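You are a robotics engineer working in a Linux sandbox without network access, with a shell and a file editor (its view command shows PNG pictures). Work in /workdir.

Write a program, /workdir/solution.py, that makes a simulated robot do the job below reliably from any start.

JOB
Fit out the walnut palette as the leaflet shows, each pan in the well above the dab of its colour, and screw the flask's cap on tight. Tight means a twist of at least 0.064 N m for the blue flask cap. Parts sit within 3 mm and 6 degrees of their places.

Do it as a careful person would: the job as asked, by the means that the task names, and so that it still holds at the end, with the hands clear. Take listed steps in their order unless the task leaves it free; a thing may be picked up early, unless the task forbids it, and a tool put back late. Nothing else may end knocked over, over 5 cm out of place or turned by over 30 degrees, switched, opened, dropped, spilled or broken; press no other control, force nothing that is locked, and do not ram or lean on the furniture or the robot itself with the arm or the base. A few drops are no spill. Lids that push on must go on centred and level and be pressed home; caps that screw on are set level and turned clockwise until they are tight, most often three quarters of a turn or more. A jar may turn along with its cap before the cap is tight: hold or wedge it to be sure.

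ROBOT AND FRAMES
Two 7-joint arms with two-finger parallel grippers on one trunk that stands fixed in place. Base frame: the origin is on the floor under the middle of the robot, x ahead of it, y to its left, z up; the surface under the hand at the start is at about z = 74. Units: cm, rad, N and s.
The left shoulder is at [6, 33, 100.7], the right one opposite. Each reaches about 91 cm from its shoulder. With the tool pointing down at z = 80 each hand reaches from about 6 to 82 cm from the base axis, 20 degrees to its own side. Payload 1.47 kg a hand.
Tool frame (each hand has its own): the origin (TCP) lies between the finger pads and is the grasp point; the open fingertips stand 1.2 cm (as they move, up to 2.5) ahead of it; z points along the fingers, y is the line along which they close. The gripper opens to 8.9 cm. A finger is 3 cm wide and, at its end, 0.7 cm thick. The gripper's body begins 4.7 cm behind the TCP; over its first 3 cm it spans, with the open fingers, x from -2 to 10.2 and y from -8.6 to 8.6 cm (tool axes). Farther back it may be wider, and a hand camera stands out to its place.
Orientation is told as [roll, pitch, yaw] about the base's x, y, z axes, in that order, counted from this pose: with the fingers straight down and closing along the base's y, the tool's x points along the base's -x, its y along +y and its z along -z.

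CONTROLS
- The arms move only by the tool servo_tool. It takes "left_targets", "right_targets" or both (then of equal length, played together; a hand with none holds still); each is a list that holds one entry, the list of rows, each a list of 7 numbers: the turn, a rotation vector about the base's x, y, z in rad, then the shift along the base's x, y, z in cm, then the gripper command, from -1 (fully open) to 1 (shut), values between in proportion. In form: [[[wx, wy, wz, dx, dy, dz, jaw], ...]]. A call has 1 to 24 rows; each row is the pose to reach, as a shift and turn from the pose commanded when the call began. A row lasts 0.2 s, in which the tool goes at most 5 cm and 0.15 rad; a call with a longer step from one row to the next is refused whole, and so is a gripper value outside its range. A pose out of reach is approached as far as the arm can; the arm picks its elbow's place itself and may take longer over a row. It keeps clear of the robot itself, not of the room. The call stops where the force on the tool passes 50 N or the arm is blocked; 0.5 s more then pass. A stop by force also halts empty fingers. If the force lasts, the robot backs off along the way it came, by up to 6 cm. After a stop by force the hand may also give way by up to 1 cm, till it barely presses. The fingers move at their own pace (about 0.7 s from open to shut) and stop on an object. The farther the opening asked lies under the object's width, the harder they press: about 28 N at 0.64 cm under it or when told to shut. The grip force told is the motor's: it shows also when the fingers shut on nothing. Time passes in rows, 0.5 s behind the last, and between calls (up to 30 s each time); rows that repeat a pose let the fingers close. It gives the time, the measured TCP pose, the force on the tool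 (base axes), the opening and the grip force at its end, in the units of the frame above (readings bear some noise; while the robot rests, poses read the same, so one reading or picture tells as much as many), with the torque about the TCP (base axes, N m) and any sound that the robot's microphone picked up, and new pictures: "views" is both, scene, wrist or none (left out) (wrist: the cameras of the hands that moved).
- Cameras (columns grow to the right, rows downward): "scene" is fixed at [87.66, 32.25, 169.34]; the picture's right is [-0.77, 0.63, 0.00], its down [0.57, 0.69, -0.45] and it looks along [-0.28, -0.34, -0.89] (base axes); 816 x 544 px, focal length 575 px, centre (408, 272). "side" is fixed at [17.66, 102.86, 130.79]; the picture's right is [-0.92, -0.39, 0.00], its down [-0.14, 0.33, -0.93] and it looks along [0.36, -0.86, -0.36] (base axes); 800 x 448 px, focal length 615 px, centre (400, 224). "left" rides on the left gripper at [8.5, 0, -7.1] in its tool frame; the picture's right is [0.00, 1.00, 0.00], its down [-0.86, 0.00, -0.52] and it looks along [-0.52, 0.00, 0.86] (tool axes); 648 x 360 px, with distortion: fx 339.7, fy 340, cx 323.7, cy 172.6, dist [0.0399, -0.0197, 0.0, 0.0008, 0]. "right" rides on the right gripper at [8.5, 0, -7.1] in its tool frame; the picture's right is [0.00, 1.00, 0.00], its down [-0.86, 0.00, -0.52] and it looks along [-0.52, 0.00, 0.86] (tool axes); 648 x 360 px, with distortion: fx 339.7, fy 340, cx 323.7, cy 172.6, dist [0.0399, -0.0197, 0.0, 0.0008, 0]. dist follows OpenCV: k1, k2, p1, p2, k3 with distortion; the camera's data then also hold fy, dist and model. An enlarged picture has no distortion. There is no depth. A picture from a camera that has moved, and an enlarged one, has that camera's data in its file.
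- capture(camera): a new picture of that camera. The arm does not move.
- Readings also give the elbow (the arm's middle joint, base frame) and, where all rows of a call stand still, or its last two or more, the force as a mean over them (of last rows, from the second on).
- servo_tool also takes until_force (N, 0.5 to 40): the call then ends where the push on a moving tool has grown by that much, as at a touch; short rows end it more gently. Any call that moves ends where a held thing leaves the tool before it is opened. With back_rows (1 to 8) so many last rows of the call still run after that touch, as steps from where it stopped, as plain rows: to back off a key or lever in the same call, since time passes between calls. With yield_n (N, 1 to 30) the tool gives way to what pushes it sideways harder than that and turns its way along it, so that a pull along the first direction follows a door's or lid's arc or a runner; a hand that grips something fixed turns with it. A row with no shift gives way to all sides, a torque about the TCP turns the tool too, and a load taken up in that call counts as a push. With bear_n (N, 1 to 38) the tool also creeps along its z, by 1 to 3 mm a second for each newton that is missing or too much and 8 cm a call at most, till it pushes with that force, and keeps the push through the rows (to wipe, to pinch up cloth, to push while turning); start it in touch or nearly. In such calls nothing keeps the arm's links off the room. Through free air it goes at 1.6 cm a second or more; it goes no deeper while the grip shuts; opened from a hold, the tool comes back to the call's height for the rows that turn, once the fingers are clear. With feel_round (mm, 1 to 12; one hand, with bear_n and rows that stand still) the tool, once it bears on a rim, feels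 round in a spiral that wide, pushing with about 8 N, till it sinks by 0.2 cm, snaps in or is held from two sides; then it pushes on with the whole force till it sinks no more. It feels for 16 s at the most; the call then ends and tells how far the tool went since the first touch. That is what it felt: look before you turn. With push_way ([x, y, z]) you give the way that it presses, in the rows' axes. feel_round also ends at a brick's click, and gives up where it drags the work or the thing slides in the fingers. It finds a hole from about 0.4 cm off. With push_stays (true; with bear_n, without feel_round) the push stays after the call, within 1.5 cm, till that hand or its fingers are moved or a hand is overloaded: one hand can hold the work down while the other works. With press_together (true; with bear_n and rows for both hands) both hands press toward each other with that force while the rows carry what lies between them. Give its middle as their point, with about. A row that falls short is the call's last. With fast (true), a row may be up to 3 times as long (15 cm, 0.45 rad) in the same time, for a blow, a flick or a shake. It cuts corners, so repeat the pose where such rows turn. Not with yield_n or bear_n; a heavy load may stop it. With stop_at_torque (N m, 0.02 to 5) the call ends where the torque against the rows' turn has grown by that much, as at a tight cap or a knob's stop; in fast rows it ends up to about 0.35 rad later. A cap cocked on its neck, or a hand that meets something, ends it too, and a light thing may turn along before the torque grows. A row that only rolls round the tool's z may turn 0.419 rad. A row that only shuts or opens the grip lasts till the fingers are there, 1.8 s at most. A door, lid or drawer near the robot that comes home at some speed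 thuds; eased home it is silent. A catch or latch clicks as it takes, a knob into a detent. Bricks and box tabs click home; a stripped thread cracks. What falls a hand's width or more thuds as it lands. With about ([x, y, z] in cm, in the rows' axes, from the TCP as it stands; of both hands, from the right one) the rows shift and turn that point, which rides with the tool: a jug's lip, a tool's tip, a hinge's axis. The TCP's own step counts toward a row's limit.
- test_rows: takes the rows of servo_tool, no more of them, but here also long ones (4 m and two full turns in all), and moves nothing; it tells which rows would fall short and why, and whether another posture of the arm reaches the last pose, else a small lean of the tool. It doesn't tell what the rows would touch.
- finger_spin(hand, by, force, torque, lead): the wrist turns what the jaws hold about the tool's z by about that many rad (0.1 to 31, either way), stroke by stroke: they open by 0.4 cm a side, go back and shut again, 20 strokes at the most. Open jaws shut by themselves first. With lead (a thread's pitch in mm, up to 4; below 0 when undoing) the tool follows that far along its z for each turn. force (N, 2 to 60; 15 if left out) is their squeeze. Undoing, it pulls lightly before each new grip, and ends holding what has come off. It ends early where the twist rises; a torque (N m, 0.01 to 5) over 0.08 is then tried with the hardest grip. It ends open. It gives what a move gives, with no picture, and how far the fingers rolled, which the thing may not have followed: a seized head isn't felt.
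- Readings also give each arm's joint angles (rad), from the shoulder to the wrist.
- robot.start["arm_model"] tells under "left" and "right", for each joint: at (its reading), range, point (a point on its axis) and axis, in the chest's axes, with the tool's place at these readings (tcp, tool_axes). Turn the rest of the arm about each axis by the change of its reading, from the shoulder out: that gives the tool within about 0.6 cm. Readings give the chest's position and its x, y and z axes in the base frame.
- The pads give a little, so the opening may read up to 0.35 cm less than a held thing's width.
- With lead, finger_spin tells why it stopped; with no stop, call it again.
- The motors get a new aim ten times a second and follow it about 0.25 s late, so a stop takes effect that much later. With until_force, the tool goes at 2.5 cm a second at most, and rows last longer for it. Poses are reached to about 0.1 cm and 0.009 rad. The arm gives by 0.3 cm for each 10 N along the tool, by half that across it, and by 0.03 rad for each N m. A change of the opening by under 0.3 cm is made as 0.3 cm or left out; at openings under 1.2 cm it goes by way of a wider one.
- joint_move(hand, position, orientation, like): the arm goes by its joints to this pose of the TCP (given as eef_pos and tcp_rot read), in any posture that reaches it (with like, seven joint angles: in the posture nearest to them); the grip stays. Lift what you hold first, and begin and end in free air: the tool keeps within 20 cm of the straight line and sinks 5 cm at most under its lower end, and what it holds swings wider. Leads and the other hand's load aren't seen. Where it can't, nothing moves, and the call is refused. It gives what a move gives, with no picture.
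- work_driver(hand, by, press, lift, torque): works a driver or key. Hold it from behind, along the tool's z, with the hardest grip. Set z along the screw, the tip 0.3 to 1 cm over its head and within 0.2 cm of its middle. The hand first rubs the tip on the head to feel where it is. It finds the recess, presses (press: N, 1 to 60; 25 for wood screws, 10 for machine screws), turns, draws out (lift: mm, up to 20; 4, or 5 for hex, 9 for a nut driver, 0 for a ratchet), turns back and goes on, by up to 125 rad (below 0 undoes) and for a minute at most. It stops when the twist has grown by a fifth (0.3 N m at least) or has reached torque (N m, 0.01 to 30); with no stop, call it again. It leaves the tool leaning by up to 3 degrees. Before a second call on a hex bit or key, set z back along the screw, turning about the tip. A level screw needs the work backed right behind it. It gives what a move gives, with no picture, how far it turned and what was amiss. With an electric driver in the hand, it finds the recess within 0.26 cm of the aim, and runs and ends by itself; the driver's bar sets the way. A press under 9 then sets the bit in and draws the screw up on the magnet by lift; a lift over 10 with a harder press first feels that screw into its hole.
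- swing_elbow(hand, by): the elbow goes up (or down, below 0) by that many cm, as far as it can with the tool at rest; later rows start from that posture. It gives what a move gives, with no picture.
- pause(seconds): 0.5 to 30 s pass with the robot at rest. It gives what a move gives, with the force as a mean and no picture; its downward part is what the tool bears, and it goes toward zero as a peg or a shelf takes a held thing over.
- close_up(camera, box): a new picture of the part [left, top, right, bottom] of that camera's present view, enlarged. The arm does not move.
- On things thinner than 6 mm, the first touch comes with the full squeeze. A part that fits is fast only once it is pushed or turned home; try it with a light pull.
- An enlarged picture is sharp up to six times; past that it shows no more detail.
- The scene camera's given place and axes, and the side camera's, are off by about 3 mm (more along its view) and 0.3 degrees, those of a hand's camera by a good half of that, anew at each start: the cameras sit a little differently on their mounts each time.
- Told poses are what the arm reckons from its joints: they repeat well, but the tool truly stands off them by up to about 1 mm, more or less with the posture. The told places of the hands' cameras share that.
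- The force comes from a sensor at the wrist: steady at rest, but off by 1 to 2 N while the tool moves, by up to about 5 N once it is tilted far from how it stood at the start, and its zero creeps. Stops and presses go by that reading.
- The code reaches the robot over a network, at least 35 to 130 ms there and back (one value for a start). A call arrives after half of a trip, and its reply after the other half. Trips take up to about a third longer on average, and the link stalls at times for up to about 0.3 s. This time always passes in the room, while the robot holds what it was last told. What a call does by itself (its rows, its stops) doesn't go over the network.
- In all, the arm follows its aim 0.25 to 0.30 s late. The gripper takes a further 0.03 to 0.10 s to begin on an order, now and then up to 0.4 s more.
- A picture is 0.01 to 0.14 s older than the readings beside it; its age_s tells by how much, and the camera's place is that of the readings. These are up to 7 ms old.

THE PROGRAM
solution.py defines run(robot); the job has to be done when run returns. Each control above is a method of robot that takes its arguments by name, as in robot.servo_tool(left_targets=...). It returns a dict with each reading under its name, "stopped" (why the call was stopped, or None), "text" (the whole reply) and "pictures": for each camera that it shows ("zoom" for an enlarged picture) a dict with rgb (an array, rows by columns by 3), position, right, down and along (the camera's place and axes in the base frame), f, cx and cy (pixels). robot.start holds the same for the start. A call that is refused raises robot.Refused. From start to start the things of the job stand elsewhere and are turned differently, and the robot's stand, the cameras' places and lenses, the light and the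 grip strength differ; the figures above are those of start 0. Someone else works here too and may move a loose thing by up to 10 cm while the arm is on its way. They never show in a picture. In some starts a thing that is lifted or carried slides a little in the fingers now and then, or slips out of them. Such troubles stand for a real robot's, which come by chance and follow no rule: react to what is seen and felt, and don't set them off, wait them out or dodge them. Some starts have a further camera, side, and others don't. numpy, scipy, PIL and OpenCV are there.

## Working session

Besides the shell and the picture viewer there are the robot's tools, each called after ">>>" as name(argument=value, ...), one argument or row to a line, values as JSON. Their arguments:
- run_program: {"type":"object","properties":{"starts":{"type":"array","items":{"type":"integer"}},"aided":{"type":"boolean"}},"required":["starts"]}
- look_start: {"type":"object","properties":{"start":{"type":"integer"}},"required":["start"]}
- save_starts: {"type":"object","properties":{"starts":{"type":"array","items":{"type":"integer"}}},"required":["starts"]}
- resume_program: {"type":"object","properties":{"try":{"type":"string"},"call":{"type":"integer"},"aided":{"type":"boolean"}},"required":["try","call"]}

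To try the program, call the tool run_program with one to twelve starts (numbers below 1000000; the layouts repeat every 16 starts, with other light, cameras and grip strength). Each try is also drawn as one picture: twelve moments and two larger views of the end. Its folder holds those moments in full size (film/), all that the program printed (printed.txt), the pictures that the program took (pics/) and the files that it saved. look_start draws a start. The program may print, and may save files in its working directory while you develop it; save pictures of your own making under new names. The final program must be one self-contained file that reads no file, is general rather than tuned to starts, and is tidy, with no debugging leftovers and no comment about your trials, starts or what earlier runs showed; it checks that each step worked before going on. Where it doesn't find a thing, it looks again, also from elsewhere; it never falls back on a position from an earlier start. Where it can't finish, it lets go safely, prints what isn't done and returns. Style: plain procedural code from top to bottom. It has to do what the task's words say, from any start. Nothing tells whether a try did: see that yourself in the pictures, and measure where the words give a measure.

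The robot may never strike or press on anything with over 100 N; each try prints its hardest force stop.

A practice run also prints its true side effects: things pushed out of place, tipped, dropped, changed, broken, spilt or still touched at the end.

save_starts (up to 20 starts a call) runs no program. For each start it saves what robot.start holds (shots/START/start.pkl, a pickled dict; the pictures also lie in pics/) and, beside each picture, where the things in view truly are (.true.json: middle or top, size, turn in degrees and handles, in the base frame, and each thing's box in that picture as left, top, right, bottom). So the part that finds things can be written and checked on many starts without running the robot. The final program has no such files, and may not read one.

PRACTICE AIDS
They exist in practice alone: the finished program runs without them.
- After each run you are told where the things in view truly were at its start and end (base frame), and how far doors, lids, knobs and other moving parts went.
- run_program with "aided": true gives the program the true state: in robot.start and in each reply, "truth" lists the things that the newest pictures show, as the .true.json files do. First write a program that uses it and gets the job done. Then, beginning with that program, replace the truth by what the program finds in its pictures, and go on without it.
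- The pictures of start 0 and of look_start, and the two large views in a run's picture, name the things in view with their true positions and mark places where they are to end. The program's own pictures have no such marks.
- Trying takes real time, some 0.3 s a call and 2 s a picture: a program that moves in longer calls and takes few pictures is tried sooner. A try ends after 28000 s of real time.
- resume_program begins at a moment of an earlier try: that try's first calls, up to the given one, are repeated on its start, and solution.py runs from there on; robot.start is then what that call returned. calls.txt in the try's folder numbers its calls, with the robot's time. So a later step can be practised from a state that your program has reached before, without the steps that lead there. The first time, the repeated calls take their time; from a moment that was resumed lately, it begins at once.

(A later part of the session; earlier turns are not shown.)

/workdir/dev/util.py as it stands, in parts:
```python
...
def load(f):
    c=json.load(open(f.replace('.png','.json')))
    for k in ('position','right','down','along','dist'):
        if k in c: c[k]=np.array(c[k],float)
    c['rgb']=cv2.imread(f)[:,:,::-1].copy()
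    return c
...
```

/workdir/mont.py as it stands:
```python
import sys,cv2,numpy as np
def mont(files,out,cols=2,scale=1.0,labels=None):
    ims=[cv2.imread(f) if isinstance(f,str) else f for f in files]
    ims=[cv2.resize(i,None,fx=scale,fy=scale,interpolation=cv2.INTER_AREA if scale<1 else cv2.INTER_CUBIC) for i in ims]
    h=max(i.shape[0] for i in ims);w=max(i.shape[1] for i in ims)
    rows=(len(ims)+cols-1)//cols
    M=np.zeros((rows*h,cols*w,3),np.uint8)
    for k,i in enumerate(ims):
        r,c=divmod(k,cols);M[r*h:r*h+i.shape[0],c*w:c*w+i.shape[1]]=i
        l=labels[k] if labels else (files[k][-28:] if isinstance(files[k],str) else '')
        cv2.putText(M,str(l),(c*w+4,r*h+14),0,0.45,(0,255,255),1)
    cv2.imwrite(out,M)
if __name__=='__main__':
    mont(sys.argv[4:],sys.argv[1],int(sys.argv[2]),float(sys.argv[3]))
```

View /workdir/start0/pics/000_scene.png

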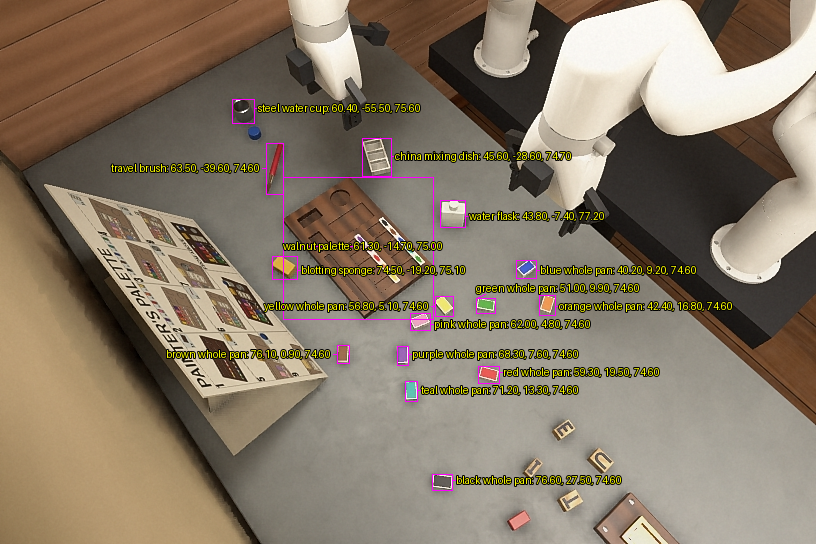

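```bash
cd /workdir && python3 mont.py tmp/a.png 3 0.75 runs/009_start17/pics/00{4,6,9}_right.png runs/009_start17/pics/011_right.png runs/009_start17/pics/0{27,29,32,34}_left.png runs/009_start17/pics/013_right.png runs/009_start17/pics/014_zoom.png runs/009_start17/pics/037_left.png runs/009_start17/pics/038_zoom.png && python3 mont.py tmp/b.png 3 0.6 shots/{1,2,3,4,5,6,7,8,9}/pics/000_scene.png
```

```text
(no output)
```

View /workdir/tmp/a.png

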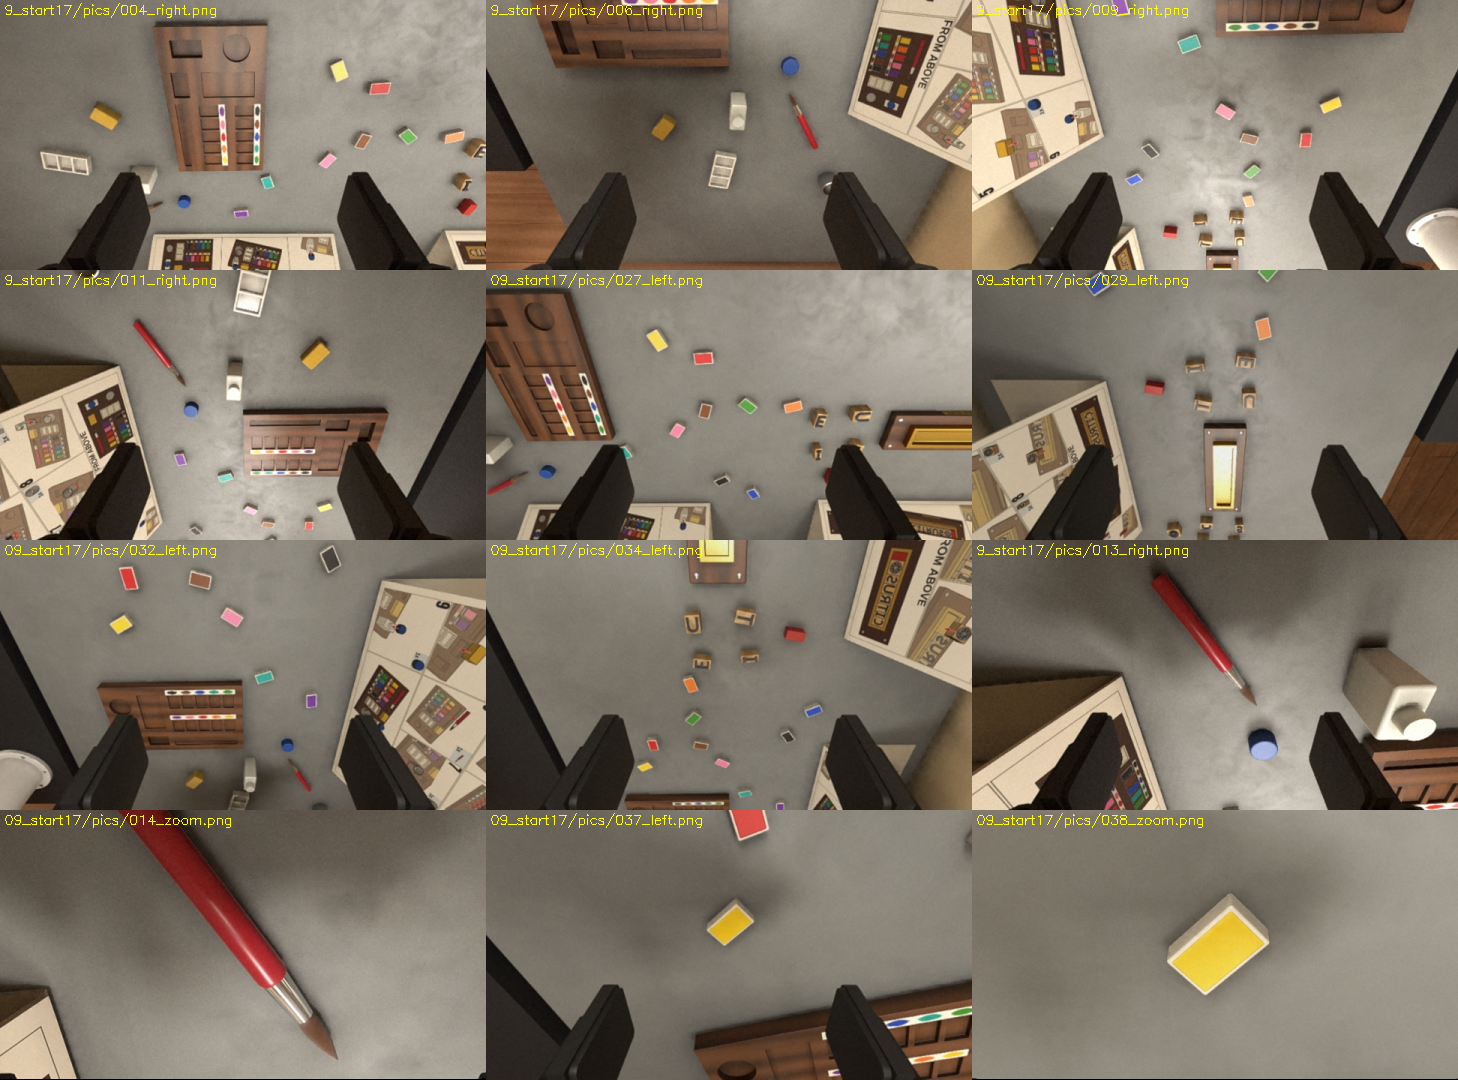

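View /workdir/tmp/b.png

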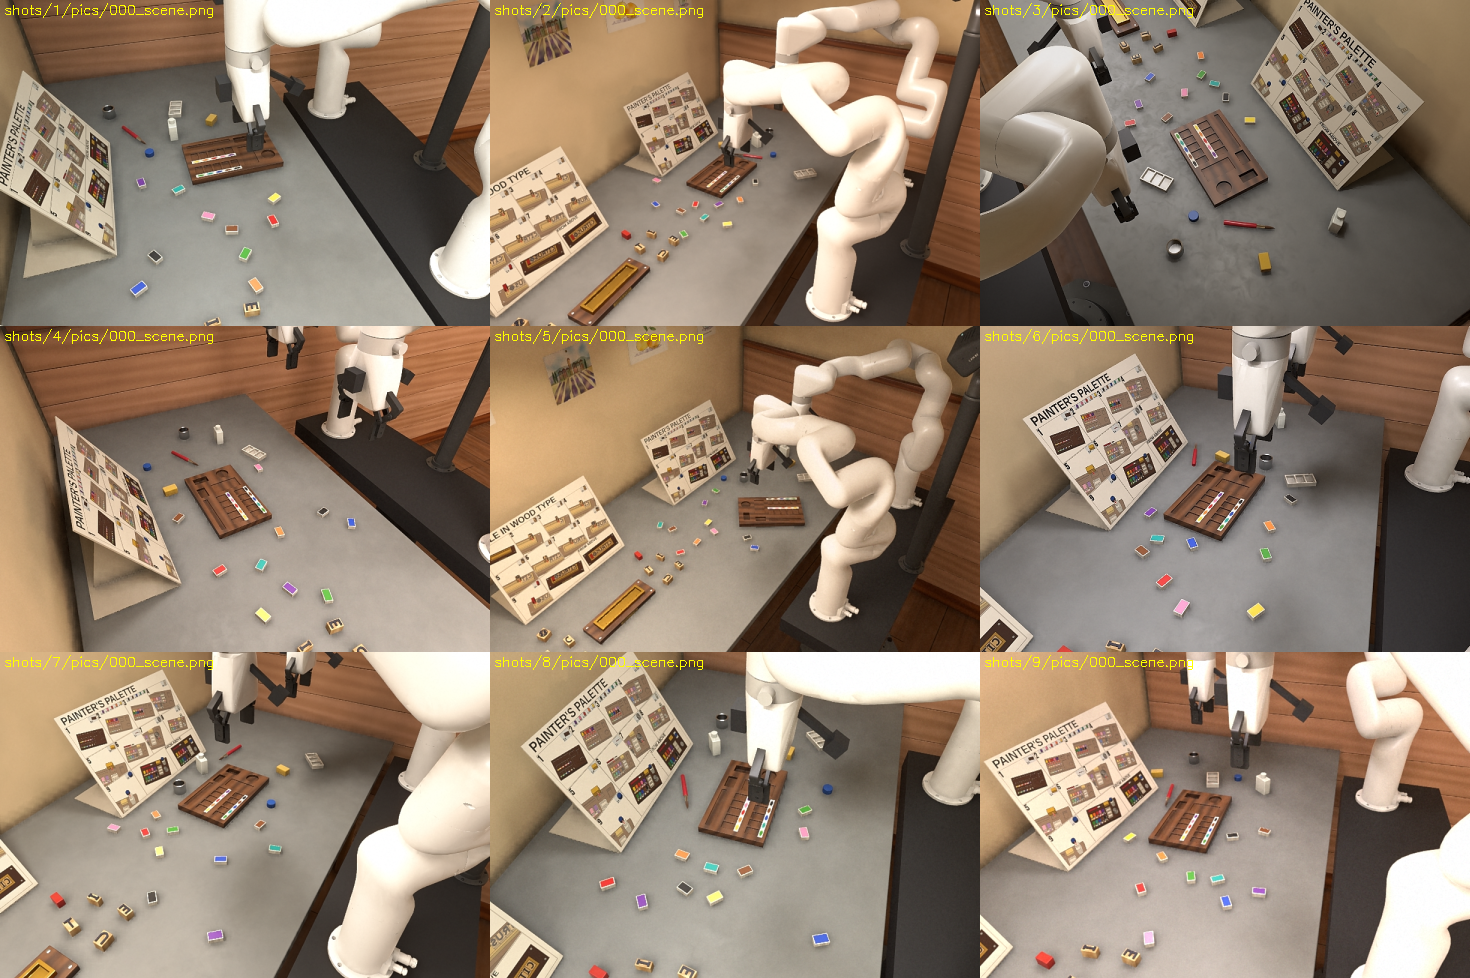

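```bash
cd /workdir && P=runs/006_start0/pics; ls $P | grep png | tr '\n' ' '; python3 mont.py tmp/a.png 3 0.85 $P/027_*.png $P/028_*.png $P/045_*.png $P/062_*.png $P/063_*.png $P/078_*.png $P/094_*.png $P/108_*.png $P/109_*.png $P/123_*.png $P/124_*.png $P/138_*.png
```

```text
000_left.png 000_right.png 000_scene.png 000_side.png 004_right.png 006_right.png 010_right.png 012_zoom.png 013_right.png 014_right.png 017_right.png 021_right.png 023_right.png 027_right.png 028_zoom.png 029_right.png 031_right.png 034_right.png 038_right.png 041_right.png 045_right.png 046_zoom.png 047_right.png 048_right.png 051_right.png 056_right.png 058_right.png 062_right.png 063_zoom.png 064_right.png 066_right.png 069_right.png 072_right.png 075_right.png 078_right.png 079_zoom.png 080_right.png 082_right.png 085_right.png 088_right.png 091_right.png 094_right.png 095_zoom.png 096_right.png 099_right.png 102_right.png 104_right.png 108_right.png 109_zoom.png 110_right.png 111_right.png 114_right.png 117_right.png 119_right.png 123_right.png 124_zoom.png 125_right.png 126_right.png 129_right.png 132_right.png 134_right.png 138_right.png 139_zoom.png 140_right.png 143_right.png 146_right.png 149_right.png 
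```

View /workdir/tmp/a.png

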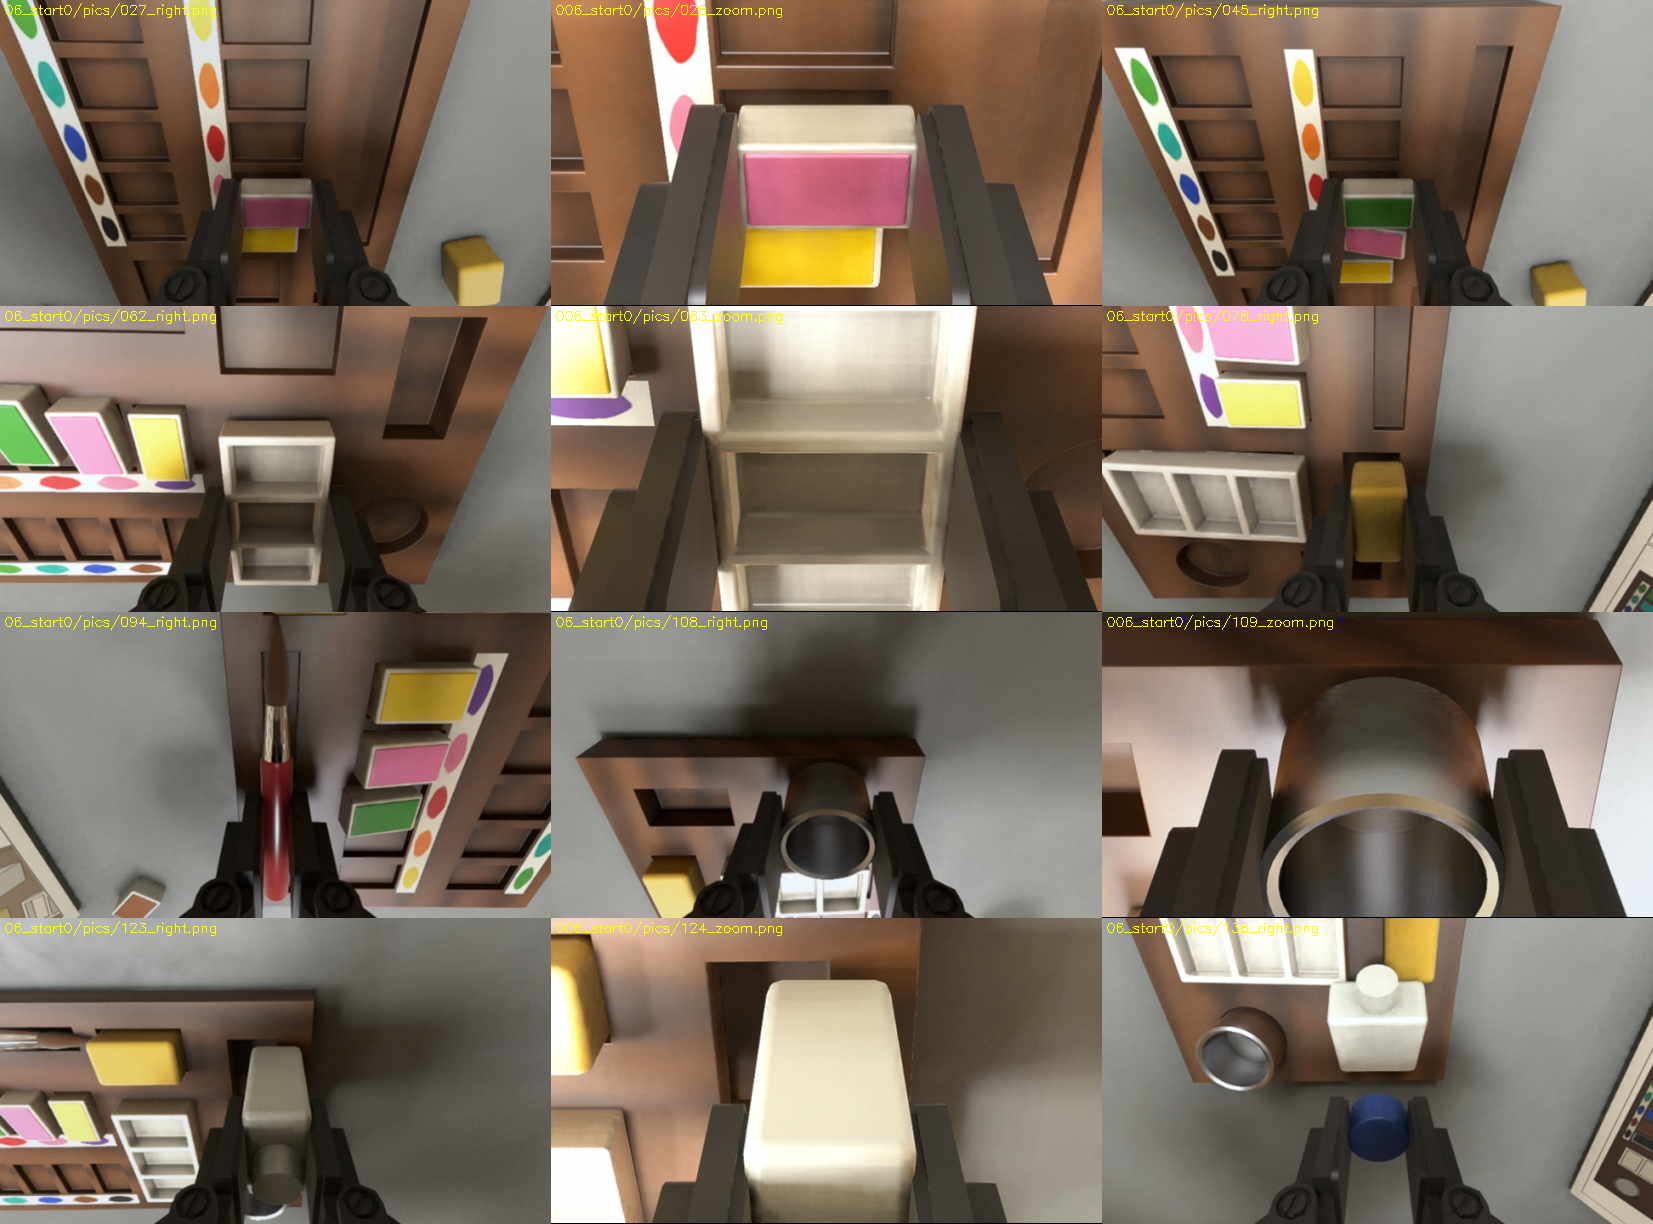

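```bash
cd /workdir && python3 - <<'E'
import pickle,json,numpy as np
L=pickle.load(open('runs/009_start17/log.pkl','rb'))
print(L[0][2].keys())
print(L[0][2]['truth'][0]); print(L[0][2]['truth'][1])
for i in (1,4,13,14): print(i,L[i][0],L[i][1],{k:v for k,v in L[i][2].items() if k in('pictures',)}, list(L[i][2].keys()) if i in (4,14) else '')
print(open('runs/009_start17/pics/004_right.json').read())
for s in range(16):
    T=pickle.load(open(f'shots/{s}/start.pkl','rb'))
    print(s,T['chest position'],T['left_eef_pos'],T['right_eef_pos'],T['left_tcp_rot'],T['right_tcp_rot'], sorted(set(t['foot_top_z'][0] for t in json.load(open(f'shots/{s}/pics/000_scene.true.json')) if 'foot_top_z' in t)) if isinstance(json.load(open(f'shots/{s}/pics/000_scene.true.json')),list) else json.load(open(f'shots/{s}/pics/000_scene.true.json')).keys())
E
head -20 runs/009_start17/calls.txt | cut -c1-150
```

```text
dict_keys(['stopped', 'text', 't', 'left_eef_pos', 'left_tcp_rot', 'left_contact_force', 'left_moment', 'left_width', 'left_finger_force', 'left_joint angles', 'left_elbow', 'right_eef_pos', 'right_tcp_rot', 'right_contact_force', 'right_moment', 'right_width', 'right_finger_force', 'right_joint angles', 'right_elbow', 'chest position', 'chest axes', 'truth', 'arm_model', 'pictures'])
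{'name': 'walnut palette', 'centre': [43.2, -17.2, 75.0], 'size': [25.6, 15.8, 2.0], 'yaw': -179.0, 'tilt': 0, 'foot_top_z': [74.0, 76.0]}
{'name': 'yellow whole pan', 'centre': [37.0, 1.9, 74.6], 'size': [1.9, 3.0, 1.2], 'yaw': 118.0, 'tilt': 0, 'foot_top_z': [74.0, 75.2]}
1 capture {'camera': 'left'} {'pictures': {'left': {'position': array([ 37.35,   6.26, 105.37]), 'right': array([-1.e-04,  1.e+00, -2.e-04]), 'down': array([8.557e-01, 2.000e-04, 5.175e-01]), 'along': array([ 5.175e-01, -1.000e-04, -8.557e-01]), 'f': 339.7, 'cx': 323.7, 'cy': 172.6, 'fy': 340.0, 'dist': array([ 0.0399, -0.0197,  0.    ,  0.0008,  0.    ]), 'model': 'radial', 'age_s': 0.016}}} 
4 capture {'camera': 'right'} {'pictures': {'right': {'position': array([ 24.45, -13.04, 113.06]), 'right': array([-0.001 ,  1.    ,  0.0014]), 'down': array([8.555e-01, 1.000e-04, 5.179e-01]), 'along': array([ 0.5179,  0.0017, -0.8555]), 'f': 339.7, 'cx': 323.7, 'cy': 172.6, 'fy': 340.0, 'dist': array([ 0.0399, -0.0197,  0.    ,  0.0008,  0.    ]), 'model': 'radial', 'age_s': 0.048}}} ['stopped', 'text', 'taken', 'truth', 'pictures']
13 close_up {'camera': 'right', 'box': [172, 66, 472, 233]} {'pictures': {'zoom': {'position': array([ 68.13, -43.69,  91.22]), 'right': array([-0.9957,  0.093 , -0.001 ]), 'down': array([0.0791, 0.8524, 0.5168]), 'along': array([ 0.0489,  0.5145, -0.8561]), 'f': 733.7, 'cx': 327.9, 'cy': 229.0, 'age_s': 0.021}}} 
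14 joint_move {'hand': 'right', 'position': [68.9, -35.2, 95.0], 'orientation': [0.0, 0.0, 1.47636989157469], 'like': [-0.03530205603925458, 0.572716145818391, 0.0, 1.3008530818347395, -9.269658450402273e-05, 1.2677611989829038, 1.6304039841924007]} {'pictures': {}} ['stopped', 'text', 't', 'left_eef_pos', 'left_tcp_rot', 'left_contact_force', 'left_moment', 'left_width', 'left_finger_force', 'left_joint angles', 'left_elbow', 'right_eef_pos', 'right_tcp_rot', 'right_contact_force', 'right_moment', 'right_width', 'right_finger_force', 'right_joint angles', 'right_elbow', 'chest position', 'chest axes', 'truth', 'pictures']
{"position": [24.45, -13.04, 113.06], "right": [-0.001, 1.0, 0.0014], "down": [0.8555, 0.0001, 0.5179], "along": [0.5179, 0.0017, -0.8555], "f": 339.7, "cx": 323.7, "cy": 172.6, "fy": 340.0, "dist": [0.0399, -0.0197, 0.0, 0.0008, 0], "model": "radial", "age_s": 0.048}
0 [-0.01, -0.0, 100.72] [45.08, 10.35, 102.75] [55.25, -25.3, 99.76] [0.0, 0.0, 0.002] [0.0, 0.0, 0.002] dict_keys(['time_s', 'things'])
1 [-0.01, -0.0, 100.72] [45.77, 6.88, 101.52] [38.71, -25.36, 106.8] [0.0, 0.0, 0.002] [0.0, 0.0, 0.0] dict_keys(['time_s', 'things'])
2 [0.0, -0.01, 100.68] [42.64, 18.04, 101.97] [43.15, -16.75, 105.64] [0.0, 0.0, 0.002] [0.0, -0.002, 0.0] dict_keys(['time_s', 'things'])
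3 [0.0, 0.01, 100.69] [45.82, 23.48, 102.68] [37.8, -10.23, 107.69] [0.0, 0.0, 0.0] [0.0, 0.0, 0.0] dict_keys(['time_s', 'things'])
4 [-0.0, -0.0, 100.72] [38.74, 5.97, 106.02] [38.5, -25.72, 109.06] [0.0, -0.003, -0.004] [0.0, -0.002, 0.0] dict_keys(['time_s', 'things'])
5 [-0.01, 0.01, 100.71] [42.22, 18.94, 103.7] [48.36, -18.11, 98.76] [0.0, 0.0, 0.002] [0.0, 0.0, 0.0] dict_keys(['time_s', 'things'])
6 [-0.01, 0.01, 100.68] [43.46, 15.88, 104.76] [43.76, -14.85, 104.44] [0.0, 0.0, 0.0] [0.0, 0.0, 0.002] dict_keys(['time_s', 'things'])
7 [-0.01, 0.02, 100.7] [42.7, 17.86, 106.13] [43.23, -16.42, 103.17] [0.0, 0.0, 0.0] [0.0, 0.0, 0.0] dict_keys(['time_s', 'things'])
8 [-0.01, -0.0, 100.72] [44.93, 11.23, 104.99] [41.78, -19.97, 108.37] [0.002, 0.0, 0.002] [0.0, 0.0, 0.0] dict_keys(['time_s', 'things'])
9 [0.01, 0.01, 100.7] [36.65, 13.84, 107.88] [58.22, -23.44, 99.38] [0.001, 0.002, 0.001] [-0.002, 0.002, 0.002] dict_keys(['time_s', 'things'])
10 [-0.03, 0.0, 100.7] [42.63, 18.02, 100.56] [60.85, -23.58, 98.85] [0.0, 0.0, 0.0] [0.0, 0.0, 0.0] dict_keys(['time_s', 'things'])
11 [-0.0, 0.02, 100.69] [47.14, 25.08, 98.55] [42.79, -17.67, 103.96] [-0.002, 0.0, 0.002] [0.0, 0.0, 0.0] dict_keys(['time_s', 'things'])
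12 [-0.0, 0.01, 100.71] [42.78, 24.2, 106.21] [51.07, -9.39, 99.64] [-0.002, 0.0, 0.0] [0.003, -0.001, 0.002] dict_keys(['time_s', 'things'])
13 [0.01, -0.01, 100.72] [46.01, 5.29, 101.96] [41.88, -39.21, 101.32] [0.0, 0.0, 0.002] [0.002, 0.004, 0.003] dict_keys(['time_s', 'things'])
14 [0.01, -0.01, 100.7] [42.99, 17.2, 100.05] [41.35, -20.79, 103.04] [0.0, 0.0, 0.002] [0.0, 0.0, 0.0] dict_keys(['time_s', 'things'])
15 [0.01, -0.0, 100.7] [39.05, 3.05, 106.9] [41.17, -27.99, 102.2] [0.0, 0.0, 0.0] [0.0, 0.0, 0.0] dict_keys(['time_s', 'things'])
1 0.1 s capture
2 0.2 s capture
3 2.4 s joint_move
4 2.5 s capture
5 4.7 s joint_move
6 4.8 s capture
7 9.4 s joint_move
8 9.6 s capture
9 11.2 s joint_move
10 11.3 s capture
11 12.8 s joint_move
12 12.9 s capture
13 13.0 s close_up
14 14.1 s joint_move
15 18.9 s joint_move
16 19.0 s capture
17 19.1 s close_up
18 20.3 s joint_move
19 22.2 s joint_move
20 22.3 s capture
```

```bash
cd /workdir && cat > dev/p0_head.py <<'E'
"""Fits out the walnut palette in the leaflet's order and screws the flask's cap on.

Lengths are in cm. A pose is a 4 x 4 matrix in the base frame; a part's origin is the middle of its foot.
"""
import itertools

import cv2
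import numpy as np
from scipy.optimize import linear_sum_assignment
from scipy.spatial.transform import Rotation


# ---------------------------------------------------------------- geometry

def turn(vector):
    return cv2.Rodrigues(np.asarray(vector, float))[0]


def turn_vector(matrix):
    return Rotation.from_matrix(matrix[:3, :3]).as_rotvec()


def pose(place=(0, 0, 0), vector=(0, 0, 0)):
    matrix = np.eye(4)
    matrix[:3, :3], matrix[:3, 3] = turn(vector), place
    return matrix


def level(x, y, z, yaw):
    return pose((x, y, z), (0, 0, yaw))


def shifted(matrix, shift):
    return pose(shift) @ matrix


def apply(matrix, points):
    return np.asarray(points, float) @ matrix[:3, :3].T + matrix[:3, 3]


def yaw_of(matrix):
    return np.arctan2(matrix[1, 0] - matrix[0, 1], matrix[0, 0] + matrix[1, 1])


def apart(first, second):
    return np.linalg.norm(first[:2, 3] - second[:2, 3])


def wrap(angle):
    return (angle + np.pi) % (2 * np.pi) - np.pi


def box(length, width, low, high, radius=0.0, x=0.0, y=0.0):
    """Corner points of a box whose edges are rounded with this radius."""
    ways = np.array([way for way in itertools.product((0, 0.5, 1), repeat=3) if max(way) == 1] if radius else [(1., 1, 1)])
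    corner = np.array([length, width, high - low]) / 2 - radius + radius * ways / np.linalg.norm(ways, axis=1)[:, None]
    return np.vstack([corner * signs for signs in itertools.product((-1, 1), repeat=3)]) + (x, y, (low + high) / 2)


def drum(radius, low, high, x=0.0, y=0.0):
    angles = np.arange(40) * np.pi / 20
    return np.array([(x + radius * np.cos(a), y + radius * np.sin(a), z) for a in angles for z in {low, high}])


def rod(*stations):
    """A round body along x at the brush's height, from pairs of x and radius."""
    angles = np.arange(20) * np.pi / 10
    return np.array([(x, radius * np.cos(a), 0.55 + radius * np.sin(a)) for x, radius in stations for a in angles])


# ---------------------------------------------------------------- the kit

TABLE_Z = 74.0
PALETTE_HEIGHT = 2.0
WARM = ('purple', 'pink', 'red', 'orange', 'yellow')
COOL = ('black', 'brown', 'blue', 'teal', 'green')
WELLS = [(x, y) for y in (1.3, -4.5) for x in (-0.2, -2.7, -5.2, -7.7, -10.2)]
DAB_BELOW_WELL = 2.15

# Every shape is a list of convex bodies; a later body hides the earlier ones.
SHAPES = {
    'pan': [box(1.9, 3.0, 0, 1.1, 0.12), box(1.66, 2.76, 1.1, 1.2)],
    'dish': [box(4.0, 8.0, 0, 1.4, 0.08)] + [box(3.4, 2.3, 1.4, 1.4, y=y) for y in (-2.55, 0, 2.55)],
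    'sponge': [box(4.0, 2.4, 0, 2.2, 0.3)],
    'brush': [rod((-6.25, 0.5), (1.25, 0.55)), rod((1.25, 0.5), (3.45, 0.42)), rod((3.45, 0.42), (4.4, 0.42), (6.25, 0.03))],
    'cup': [drum(1.9, 0, 3.2), drum(1.9, 3.2, 3.2), drum(1.6, 3.2, 3.2)],
    'flask': [box(2.4, 4.4, 0, 5.2, 0.3), drum(0.9, 5.2, 6.4)],
    'cap': [drum(1.25, 0, 1.6)],
    'palette': [box(25.6, 15.8, 0, 2), box(25.6, 15.8, 2, 2), box(12.76, 1.28, 2, 2, x=-5.2, y=6.0),
                box(4.12, 2.52, 2, 2, x=4.3, y=5.3), box(4.12, 8.12, 2, 2, x=4.3, y=-2.1),
                box(2.52, 4.52, 2, 2, x=9.8, y=3.7), drum(1.98, 2, 2, x=9.8, y=-3.5)]
               + [box(2.02, 3.12, 2, 2, x=x, y=y) for x, y in WELLS]
               + [box(12.5, 1.0, 2.02, 2.02, x=-5.2, y=y - DAB_BELOW_WELL) for y in (1.3, -4.5)],
}
SIZES = {kind: np.ptp(np.vstack(bodies), axis=0) for kind, bodies in SHAPES.items()}
# Turn about the upright axis after which a thing looks the same; 0 for round things.
PERIODS = {'pan': np.pi, 'dish': np.pi, 'sponge': np.pi, 'flask': np.pi, 'brush': 2 * np.pi, 'palette': 2 * np.pi,
           'cup': 0, 'cap': 0}
E
cat > dev/p1_vision.py <<'E'


# ---------------------------------------------------------------- pictures and edge fitting

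def prepare(shot, tool, width):
    """A picture without distortion, with its edge directions and the fingers that stand in it."""
    lens = np.array([[shot['f'], 0, shot['cx'] - 0.5], [0, shot.get('fy', shot['f']), shot['cy'] - 0.5], [0, 0, 1]])
    rgb = np.asarray(shot['rgb'], np.float32)
    if shot.get('dist') is not None:
        maps = cv2.initUndistortRectifyMap(lens, np.array(shot['dist'], float), None, lens, rgb.shape[1::-1], cv2.CV_32FC1)
        rgb = np.clip(cv2.remap(rgb, *maps, cv2.INTER_CUBIC, borderMode=cv2.BORDER_REPLICATE), 0, 255)
    soft = cv2.GaussianBlur(rgb, (0, 0), 0.7)
    tone = np.log(soft + 25)
    tone = 0.6 * tone.mean(axis=2, keepdims=True) + 1.4 * (tone - tone.mean(axis=2, keepdims=True))
    across, down = cv2.Sobel(tone, -1, 1, 0) / 8, cv2.Sobel(tone, -1, 0, 1) / 8
    xx, yy, xy = (across * across).sum(axis=2), (down * down).sum(axis=2), (across * down).sum(axis=2)
    tip = fingertip(width)
    finger = np.vstack([box(3.7, 1.4, tip + 0.3, tip + 0.3, y=width / 2 + 0.45),
                        box(4.0, 3.8, tip - 5.0, tip - 5.0, y=width / 2 + 1.65)])
    return {'rgb': rgb, 'soft': soft, 'slope': np.sqrt(xx + yy), 'eye': np.array(shot['position'], float),
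            'field': np.dstack([xx - yy, 2 * xy]) / (xx + yy + 0.015 ** 2)[..., None],
            'matrix': lens @ np.array([shot['right'], shot['down'], shot['along']], float),
            'fingers': [apply(tool, finger * (1, side, 1)) for side in (-1, 1)]}


def fingertip(width):
    """How far the fingertips stand ahead of the TCP at this opening."""
    return np.sqrt(5.5 ** 2 - (width / 2 - 0.9) ** 2) - 3.0


def project(picture, points):
    rays = (points - picture['eye']) @ picture['matrix'].T
    return rays[..., :2] / np.maximum(rays[..., 2:], 1e-3)


def on_plane(picture, pixels, z):
    rays = np.column_stack([pixels, np.ones(len(pixels))]) @ np.linalg.inv(picture['matrix']).T
    return picture['eye'] + rays * (z - picture['eye'][2]) / np.minimum(rays[:, 2:], -1e-3)


def in_frame(picture, pixels):
    return np.all((pixels > 7) & (pixels < np.array(picture['rgb'].shape[1::-1]) - 8), axis=-1)


def sample(image, pixels):
    spots = np.ascontiguousarray(pixels, np.float32).reshape(len(pixels), -1, 2)
    values = cv2.remap(image, spots, None, cv2.INTER_LINEAR, borderMode=cv2.BORDER_REPLICATE)
    return values.reshape(pixels.shape[:-1] + image.shape[2:])


def bearing(picture, points):
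    """Where the lines of sight to these points cross a level plane 1 cm under the camera."""
    rays = points - picture['eye']
    return rays[:, :2] / np.maximum(-rays[:, 2:], 0.3)


def rim(picture, body):
    """The corners of a convex body that make its outline, counterclockwise."""
    return body[cv2.convexHull(bearing(picture, body).astype(np.float32), returnPoints=False)[:, 0]]


def behind(picture, corners, points, margin=0.0):
    """Which points lie within the outline with these corners, widened by the margin (rad)."""
    ring, spots = bearing(picture, corners), bearing(picture, points)
    sides = np.roll(ring, -1, axis=0) - ring
    outward = sides[:, ::-1] * (1, -1) / (np.linalg.norm(sides, axis=1)[:, None] + 1e-12)
    return np.all(spots @ outward.T - (ring * outward).sum(axis=1) < margin + 1e-9, axis=1)


def in_sight(picture, points, cover):
    seen = in_frame(picture, project(picture, points))
    for body in cover:
        seen &= ~behind(picture, rim(picture, body), points, 0.008)
    return seen


def bodies_of(kind, where):
    return [apply(where, body) for body in SHAPES[kind]]


def outline(picture, kind, where, spacing):
    """Points along the edges that a thing shows in this picture, and the edges' directions."""
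    points, ways = np.zeros((0, 3)), np.zeros((0, 3))
    for body in bodies_of(kind, where):
        corners = rim(picture, body)
        if len(points) and np.ptp(SHAPES[kind][-1][:, 2]):
            clear = ~behind(picture, corners, points, 0.002)
            points, ways = points[clear], ways[clear]
        sides = np.roll(corners, -1, axis=0) - corners
        lengths = np.linalg.norm(sides, axis=1) + 1e-9
        ends = np.cumsum(lengths)
        along = np.arange(spacing / 2, ends[-1], spacing)
        side = np.searchsorted(ends, along)
        way = sides[side] / lengths[side, None]
        points = np.vstack([points, corners[side] + way * (along - ends[side] + lengths[side])[:, None]])
        ways = np.vstack([ways, way])
    return points, ways


def normals_at(picture, points, ways):
    steps = project(picture, points + 0.01 * ways) - project(picture, points)
    return steps[:, ::-1] * (1, -1) / (np.linalg.norm(steps, axis=1)[:, None] + 1e-12)


def doubled(normals):
    return np.column_stack([normals[:, 0] ** 2 - normals[:, 1] ** 2, 2 * normals[:, 0] * normals[:, 1]])


def support(picture, kind, where, cover):
    """How well the picture's edges bear out this pose (up to 1), and the share of the outline in sight."""
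    points, ways = outline(picture, kind, where, 0.2)
    seen = in_sight(picture, points, cover)
    if seen.sum() < 8:
        return 0.0, 0.0
    points, ways = points[seen], ways[seen]
    agreement = sample(picture['field'], project(picture, points)) * doubled(normals_at(picture, points, ways))
    return agreement.sum(axis=1).mean(), seen.mean()


def search(picture, kind, guess, radius, yaws, cover=(), step=0.2):
    """The best of all level shifts within the radius and all these turns away from the guess."""
    line = np.arange(-round(radius / step), round(radius / step) + 1) * step
    shifts = np.array([(x, y, 0) for x in line for y in line])
    field = cv2.GaussianBlur(picture['field'], (0, 0), 0.4 * step * pixels_per_cm(picture, guess))
    for body in cover:
        pixels = project(picture, rim(picture, body))
        if np.abs(pixels).max() < 1e4:
            cv2.fillConvexPoly(field, pixels.round().astype(np.int32), (0, 0))
    field[[0, -1]] = field[:, [0, -1]] = 0
    best = (-1.0, guess)
    for yaw in yaws:
        where = guess.copy()
        where[:3, :3] = turn((0, 0, yaw)) @ guess[:3, :3]
        points, ways = outline(picture, kind, where, SIZES[kind].max() / 14)
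        values = sample(field, project(picture, points + shifts[:, None]))
        scores = values.reshape(len(shifts), -1) @ doubled(normals_at(picture, points, ways)).ravel() / len(points)
        if scores.max() > best[0]:
            best = (scores.max(), shifted(where, shifts[scores.argmax()]))
    return best


def pixels_per_cm(picture, where):
    return np.linalg.norm(np.cross(*picture['matrix'][::2])) / np.linalg.norm(where[:3, 3] - picture['eye'])


def all_yaws(kind):
    return np.arange(0, PERIODS[kind] or 0.01, 0.45 / SIZES[kind][:2].max())


def edge_offsets(picture, pixels, normals, reach):
    """Along each normal: how far off the nearest clear edge lies, in pixels, and how much to trust it."""
    offsets = np.arange(-np.ceil(2 * reach) - 3, np.ceil(2 * reach) + 3.5, 0.5)
    lines = pixels[:, None] + offsets[:, None] * normals[:, None]
    profile = sum(sample(picture['soft'], lines + side * normals[:, None, ::-1] * (1, -1)) for side in (-1, 0, 1)) / 3
    slope = np.linalg.norm(profile[:, 2:] - profile[:, :-2], axis=2)
    before, middle, after = slope[:, :-2], slope[:, 1:-1], slope[:, 2:]
    trust = middle ** 2 / (middle ** 2 + 6.0 ** 2) * ((middle >= before) & (middle > after))
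    pick = np.arange(len(pixels)), (trust * middle ** 0.3 * np.exp(-0.5 * (offsets[2:-2] / reach) ** 2)).argmax(axis=1)
    fine = 0.25 * (before - after)[pick] / np.minimum((before - 2 * middle + after)[pick], -1e-6)
    return offsets[2:-2][pick[1]] + np.clip(fine, -0.25, 0.25), trust[pick]


def fit(views, kind, start, spread, prior=None, reach=0.2):
    """Draws a thing's outline onto the edges of the views, which are pairs of a picture and what hides things in it.

    The spread tells how far it may shift along and turn about its own axes, counted from the prior pose.
    """
    where, prior = start, start if prior is None else prior
    for share in (1, 1, 0.7, 0.5, 0.35, 0.25, 0.2, 0.2):
        away = np.linalg.inv(prior) @ where
        matrix = np.diag(1 / np.square(spread))
        vector = -matrix @ np.r_[away[:3, 3], turn_vector(away)]
        for picture, cover in views:
            scale = pixels_per_cm(picture, where)
            points, ways = outline(picture, kind, where, max(3 / scale, SIZES[kind].max() / 150))
            seen = in_sight(picture, points, cover)
            if seen.sum() < 8:
                continue
            points, normals = points[seen], normals_at(picture, points[seen], ways[seen])
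            pixels, window = project(picture, points), max(1.0, share * reach * scale)
            offsets, trust = edge_offsets(picture, pixels, normals, window)
            motions = [np.tile(axis, (len(points), 1)) for axis in where[:3, :3].T]
            motions += [np.cross(axis, points - where[:3, 3]) for axis in where[:3, :3].T]
            slopes = np.column_stack([((project(picture, points + 1e-4 * motion) - pixels) * normals).sum(axis=1) * 1e4
                                      for motion in motions])
            weights = 0.3 * trust / (1 + (offsets / (0.7 * window)) ** 2) ** 2
            matrix += slopes.T @ (slopes * weights[:, None])
            vector += slopes.T @ (offsets * weights)
        change = np.linalg.solve(matrix, vector)
        where = where @ pose(change[:3], change[3:])
    return where


def table_mask(picture):
    """The large, smooth, grey parts of a picture."""
    tone = np.log(cv2.GaussianBlur(picture['rgb'], (0, 0), 1.5) + 10)
    tint = tone[..., ::2] - tone[..., 1:2]
    smooth = cv2.GaussianBlur(picture['slope'], (0, 0), 1.0) < 0.022
    for body in picture['fingers']:
        smooth &= cv2.fillConvexPoly(np.ones(smooth.shape, np.uint8), project(picture, rim(picture, body)).astype(np.int32), 0) > 0
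    grey = np.median(tint[smooth & (np.abs(tint).max(axis=2) < 0.2)], axis=0)
    _, labels, stats, _ = cv2.connectedComponentsWithStats((smooth & (np.linalg.norm(tint - grey, axis=2) < 0.1)).astype(np.uint8), connectivity=4)
    least = 25 * (340 / (picture['eye'][2] - TABLE_Z)) ** 2
    return (stats[:, cv2.CC_STAT_AREA] > least)[labels] & (labels > 0)
E
cat > dev/off.py <<'E'
import sys,glob,json,pickle,time,os
sys.path.insert(0,'/workdir')
from mont import mont
for f in sorted(glob.glob('/workdir/dev/p[0-9]_*.py')): exec(compile(open(f).read(),f,'exec'))
np.set_printoptions(precision=3,suppress=True,linewidth=200)
DOWN=np.diag([-1.,1,-1])
def shot(f):
    c=json.load(open(f.replace('.png','.json'))); c['rgb']=cv2.imread(f)[:,:,::-1].copy(); return c
def tool_of(c):
    r,d,a=[np.array(c[k]) for k in('right','down','along')]; s=0.5172; k=np.sqrt(1-s*s)
    T=np.eye(4); T[:3,0]=-k*d-s*a; T[:3,1]=r; T[:3,2]=-s*d+k*a; T[:3,3]=np.array(c['position'])-T[:3,:3]@[8.5,0,-7.1]; return T
def pic(f,w=8.9):
    c=shot(f); p=prepare(c,tool_of(c),w); p['name']=f; p['tool']=tool_of(c); return p
def kindof(n): return 'pan' if 'pan' in n else n.split()[-1]
def truths(run):
    L=pickle.load(open(run+'/log.pkl','rb')); T={}
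    for e in L:
        for t in e[2].get('truth') or []:
            n=t['name'].split()[0] if 'pan' in t['name'] else t['name'].split()[-1]
            if n not in T and kindof(t['name']) in SHAPES: T[n]=(kindof(t['name']),level(*t['centre'][:2],t['foot_top_z'][0],np.radians(t['yaw'])))
    return T
def draw(p,items,s=1,cover=(),crop=None,sp=0.1):
    im=cv2.resize(p['rgb'],None,fx=s,fy=s,interpolation=cv2.INTER_CUBIC).clip(0,255).astype(np.uint8)[:,:,::-1].copy()
    for k,W in items:
        P,_=outline(p,k,W,sp); P=P[in_sight(p,P,cover)]
        for u,v in (project(p,P)+.5)*s-.5: im[int(round(v)),int(round(u))]=(0,255,0)
    if crop is not None:
        u,v=((project(p,crop[0][None])[0])*s).astype(int); a,b=crop[1:]
        im=cv2.copyMakeBorder(im,b,b,a,a,cv2.BORDER_CONSTANT)[max(v,0):max(v,0)+2*b,max(u,0):max(u,0)+2*a]
    return im
def grid(ims,cols,out,s=1):
    h=max(i.shape[0] for i in ims); w=max(i.shape[1] for i in ims); rows=-(-len(ims)//cols); G=np.zeros((rows*h,cols*w,3),np.uint8)
    for n,i in enumerate(ims): G[n//cols*h:n//cols*h+i.shape[0],n%cols*w:n%cols*w+i.shape[1]]=i
    cv2.imwrite(out,cv2.resize(G,None,fx=s,fy=s,interpolation=cv2.INTER_AREA))
E
cat > tmp/x1.py <<'E'
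exec(open('/workdir/dev/off.py').read())
ims=[]
for s,fs in ((17,['004_right','011_right','032_left']),(19,None),(23,None),(28,None)):
    F=[f for f in sorted(glob.glob(f'runs/009_start{s}/pics/*.png')) if ('left' in f or 'right' in f) and shot(f)['position'][2]>111][2:]
    for f in (F[0],F[3],F[-2]):
        p=pic(f); m=table_mask(p); im=p['rgb'].astype(np.uint8)[:,:,::-1].copy(); im[m]=im[m]*[1,1,0.6]
        for b in p['fingers']: cv2.polylines(im,[project(p,rim(p,b)).astype(np.int32)],True,(0,255,255))
        ims.append(im)
grid(ims,3,'tmp/a.png',0.8)
E
python3 tmp/x1.py
```

```text
(no output)
```

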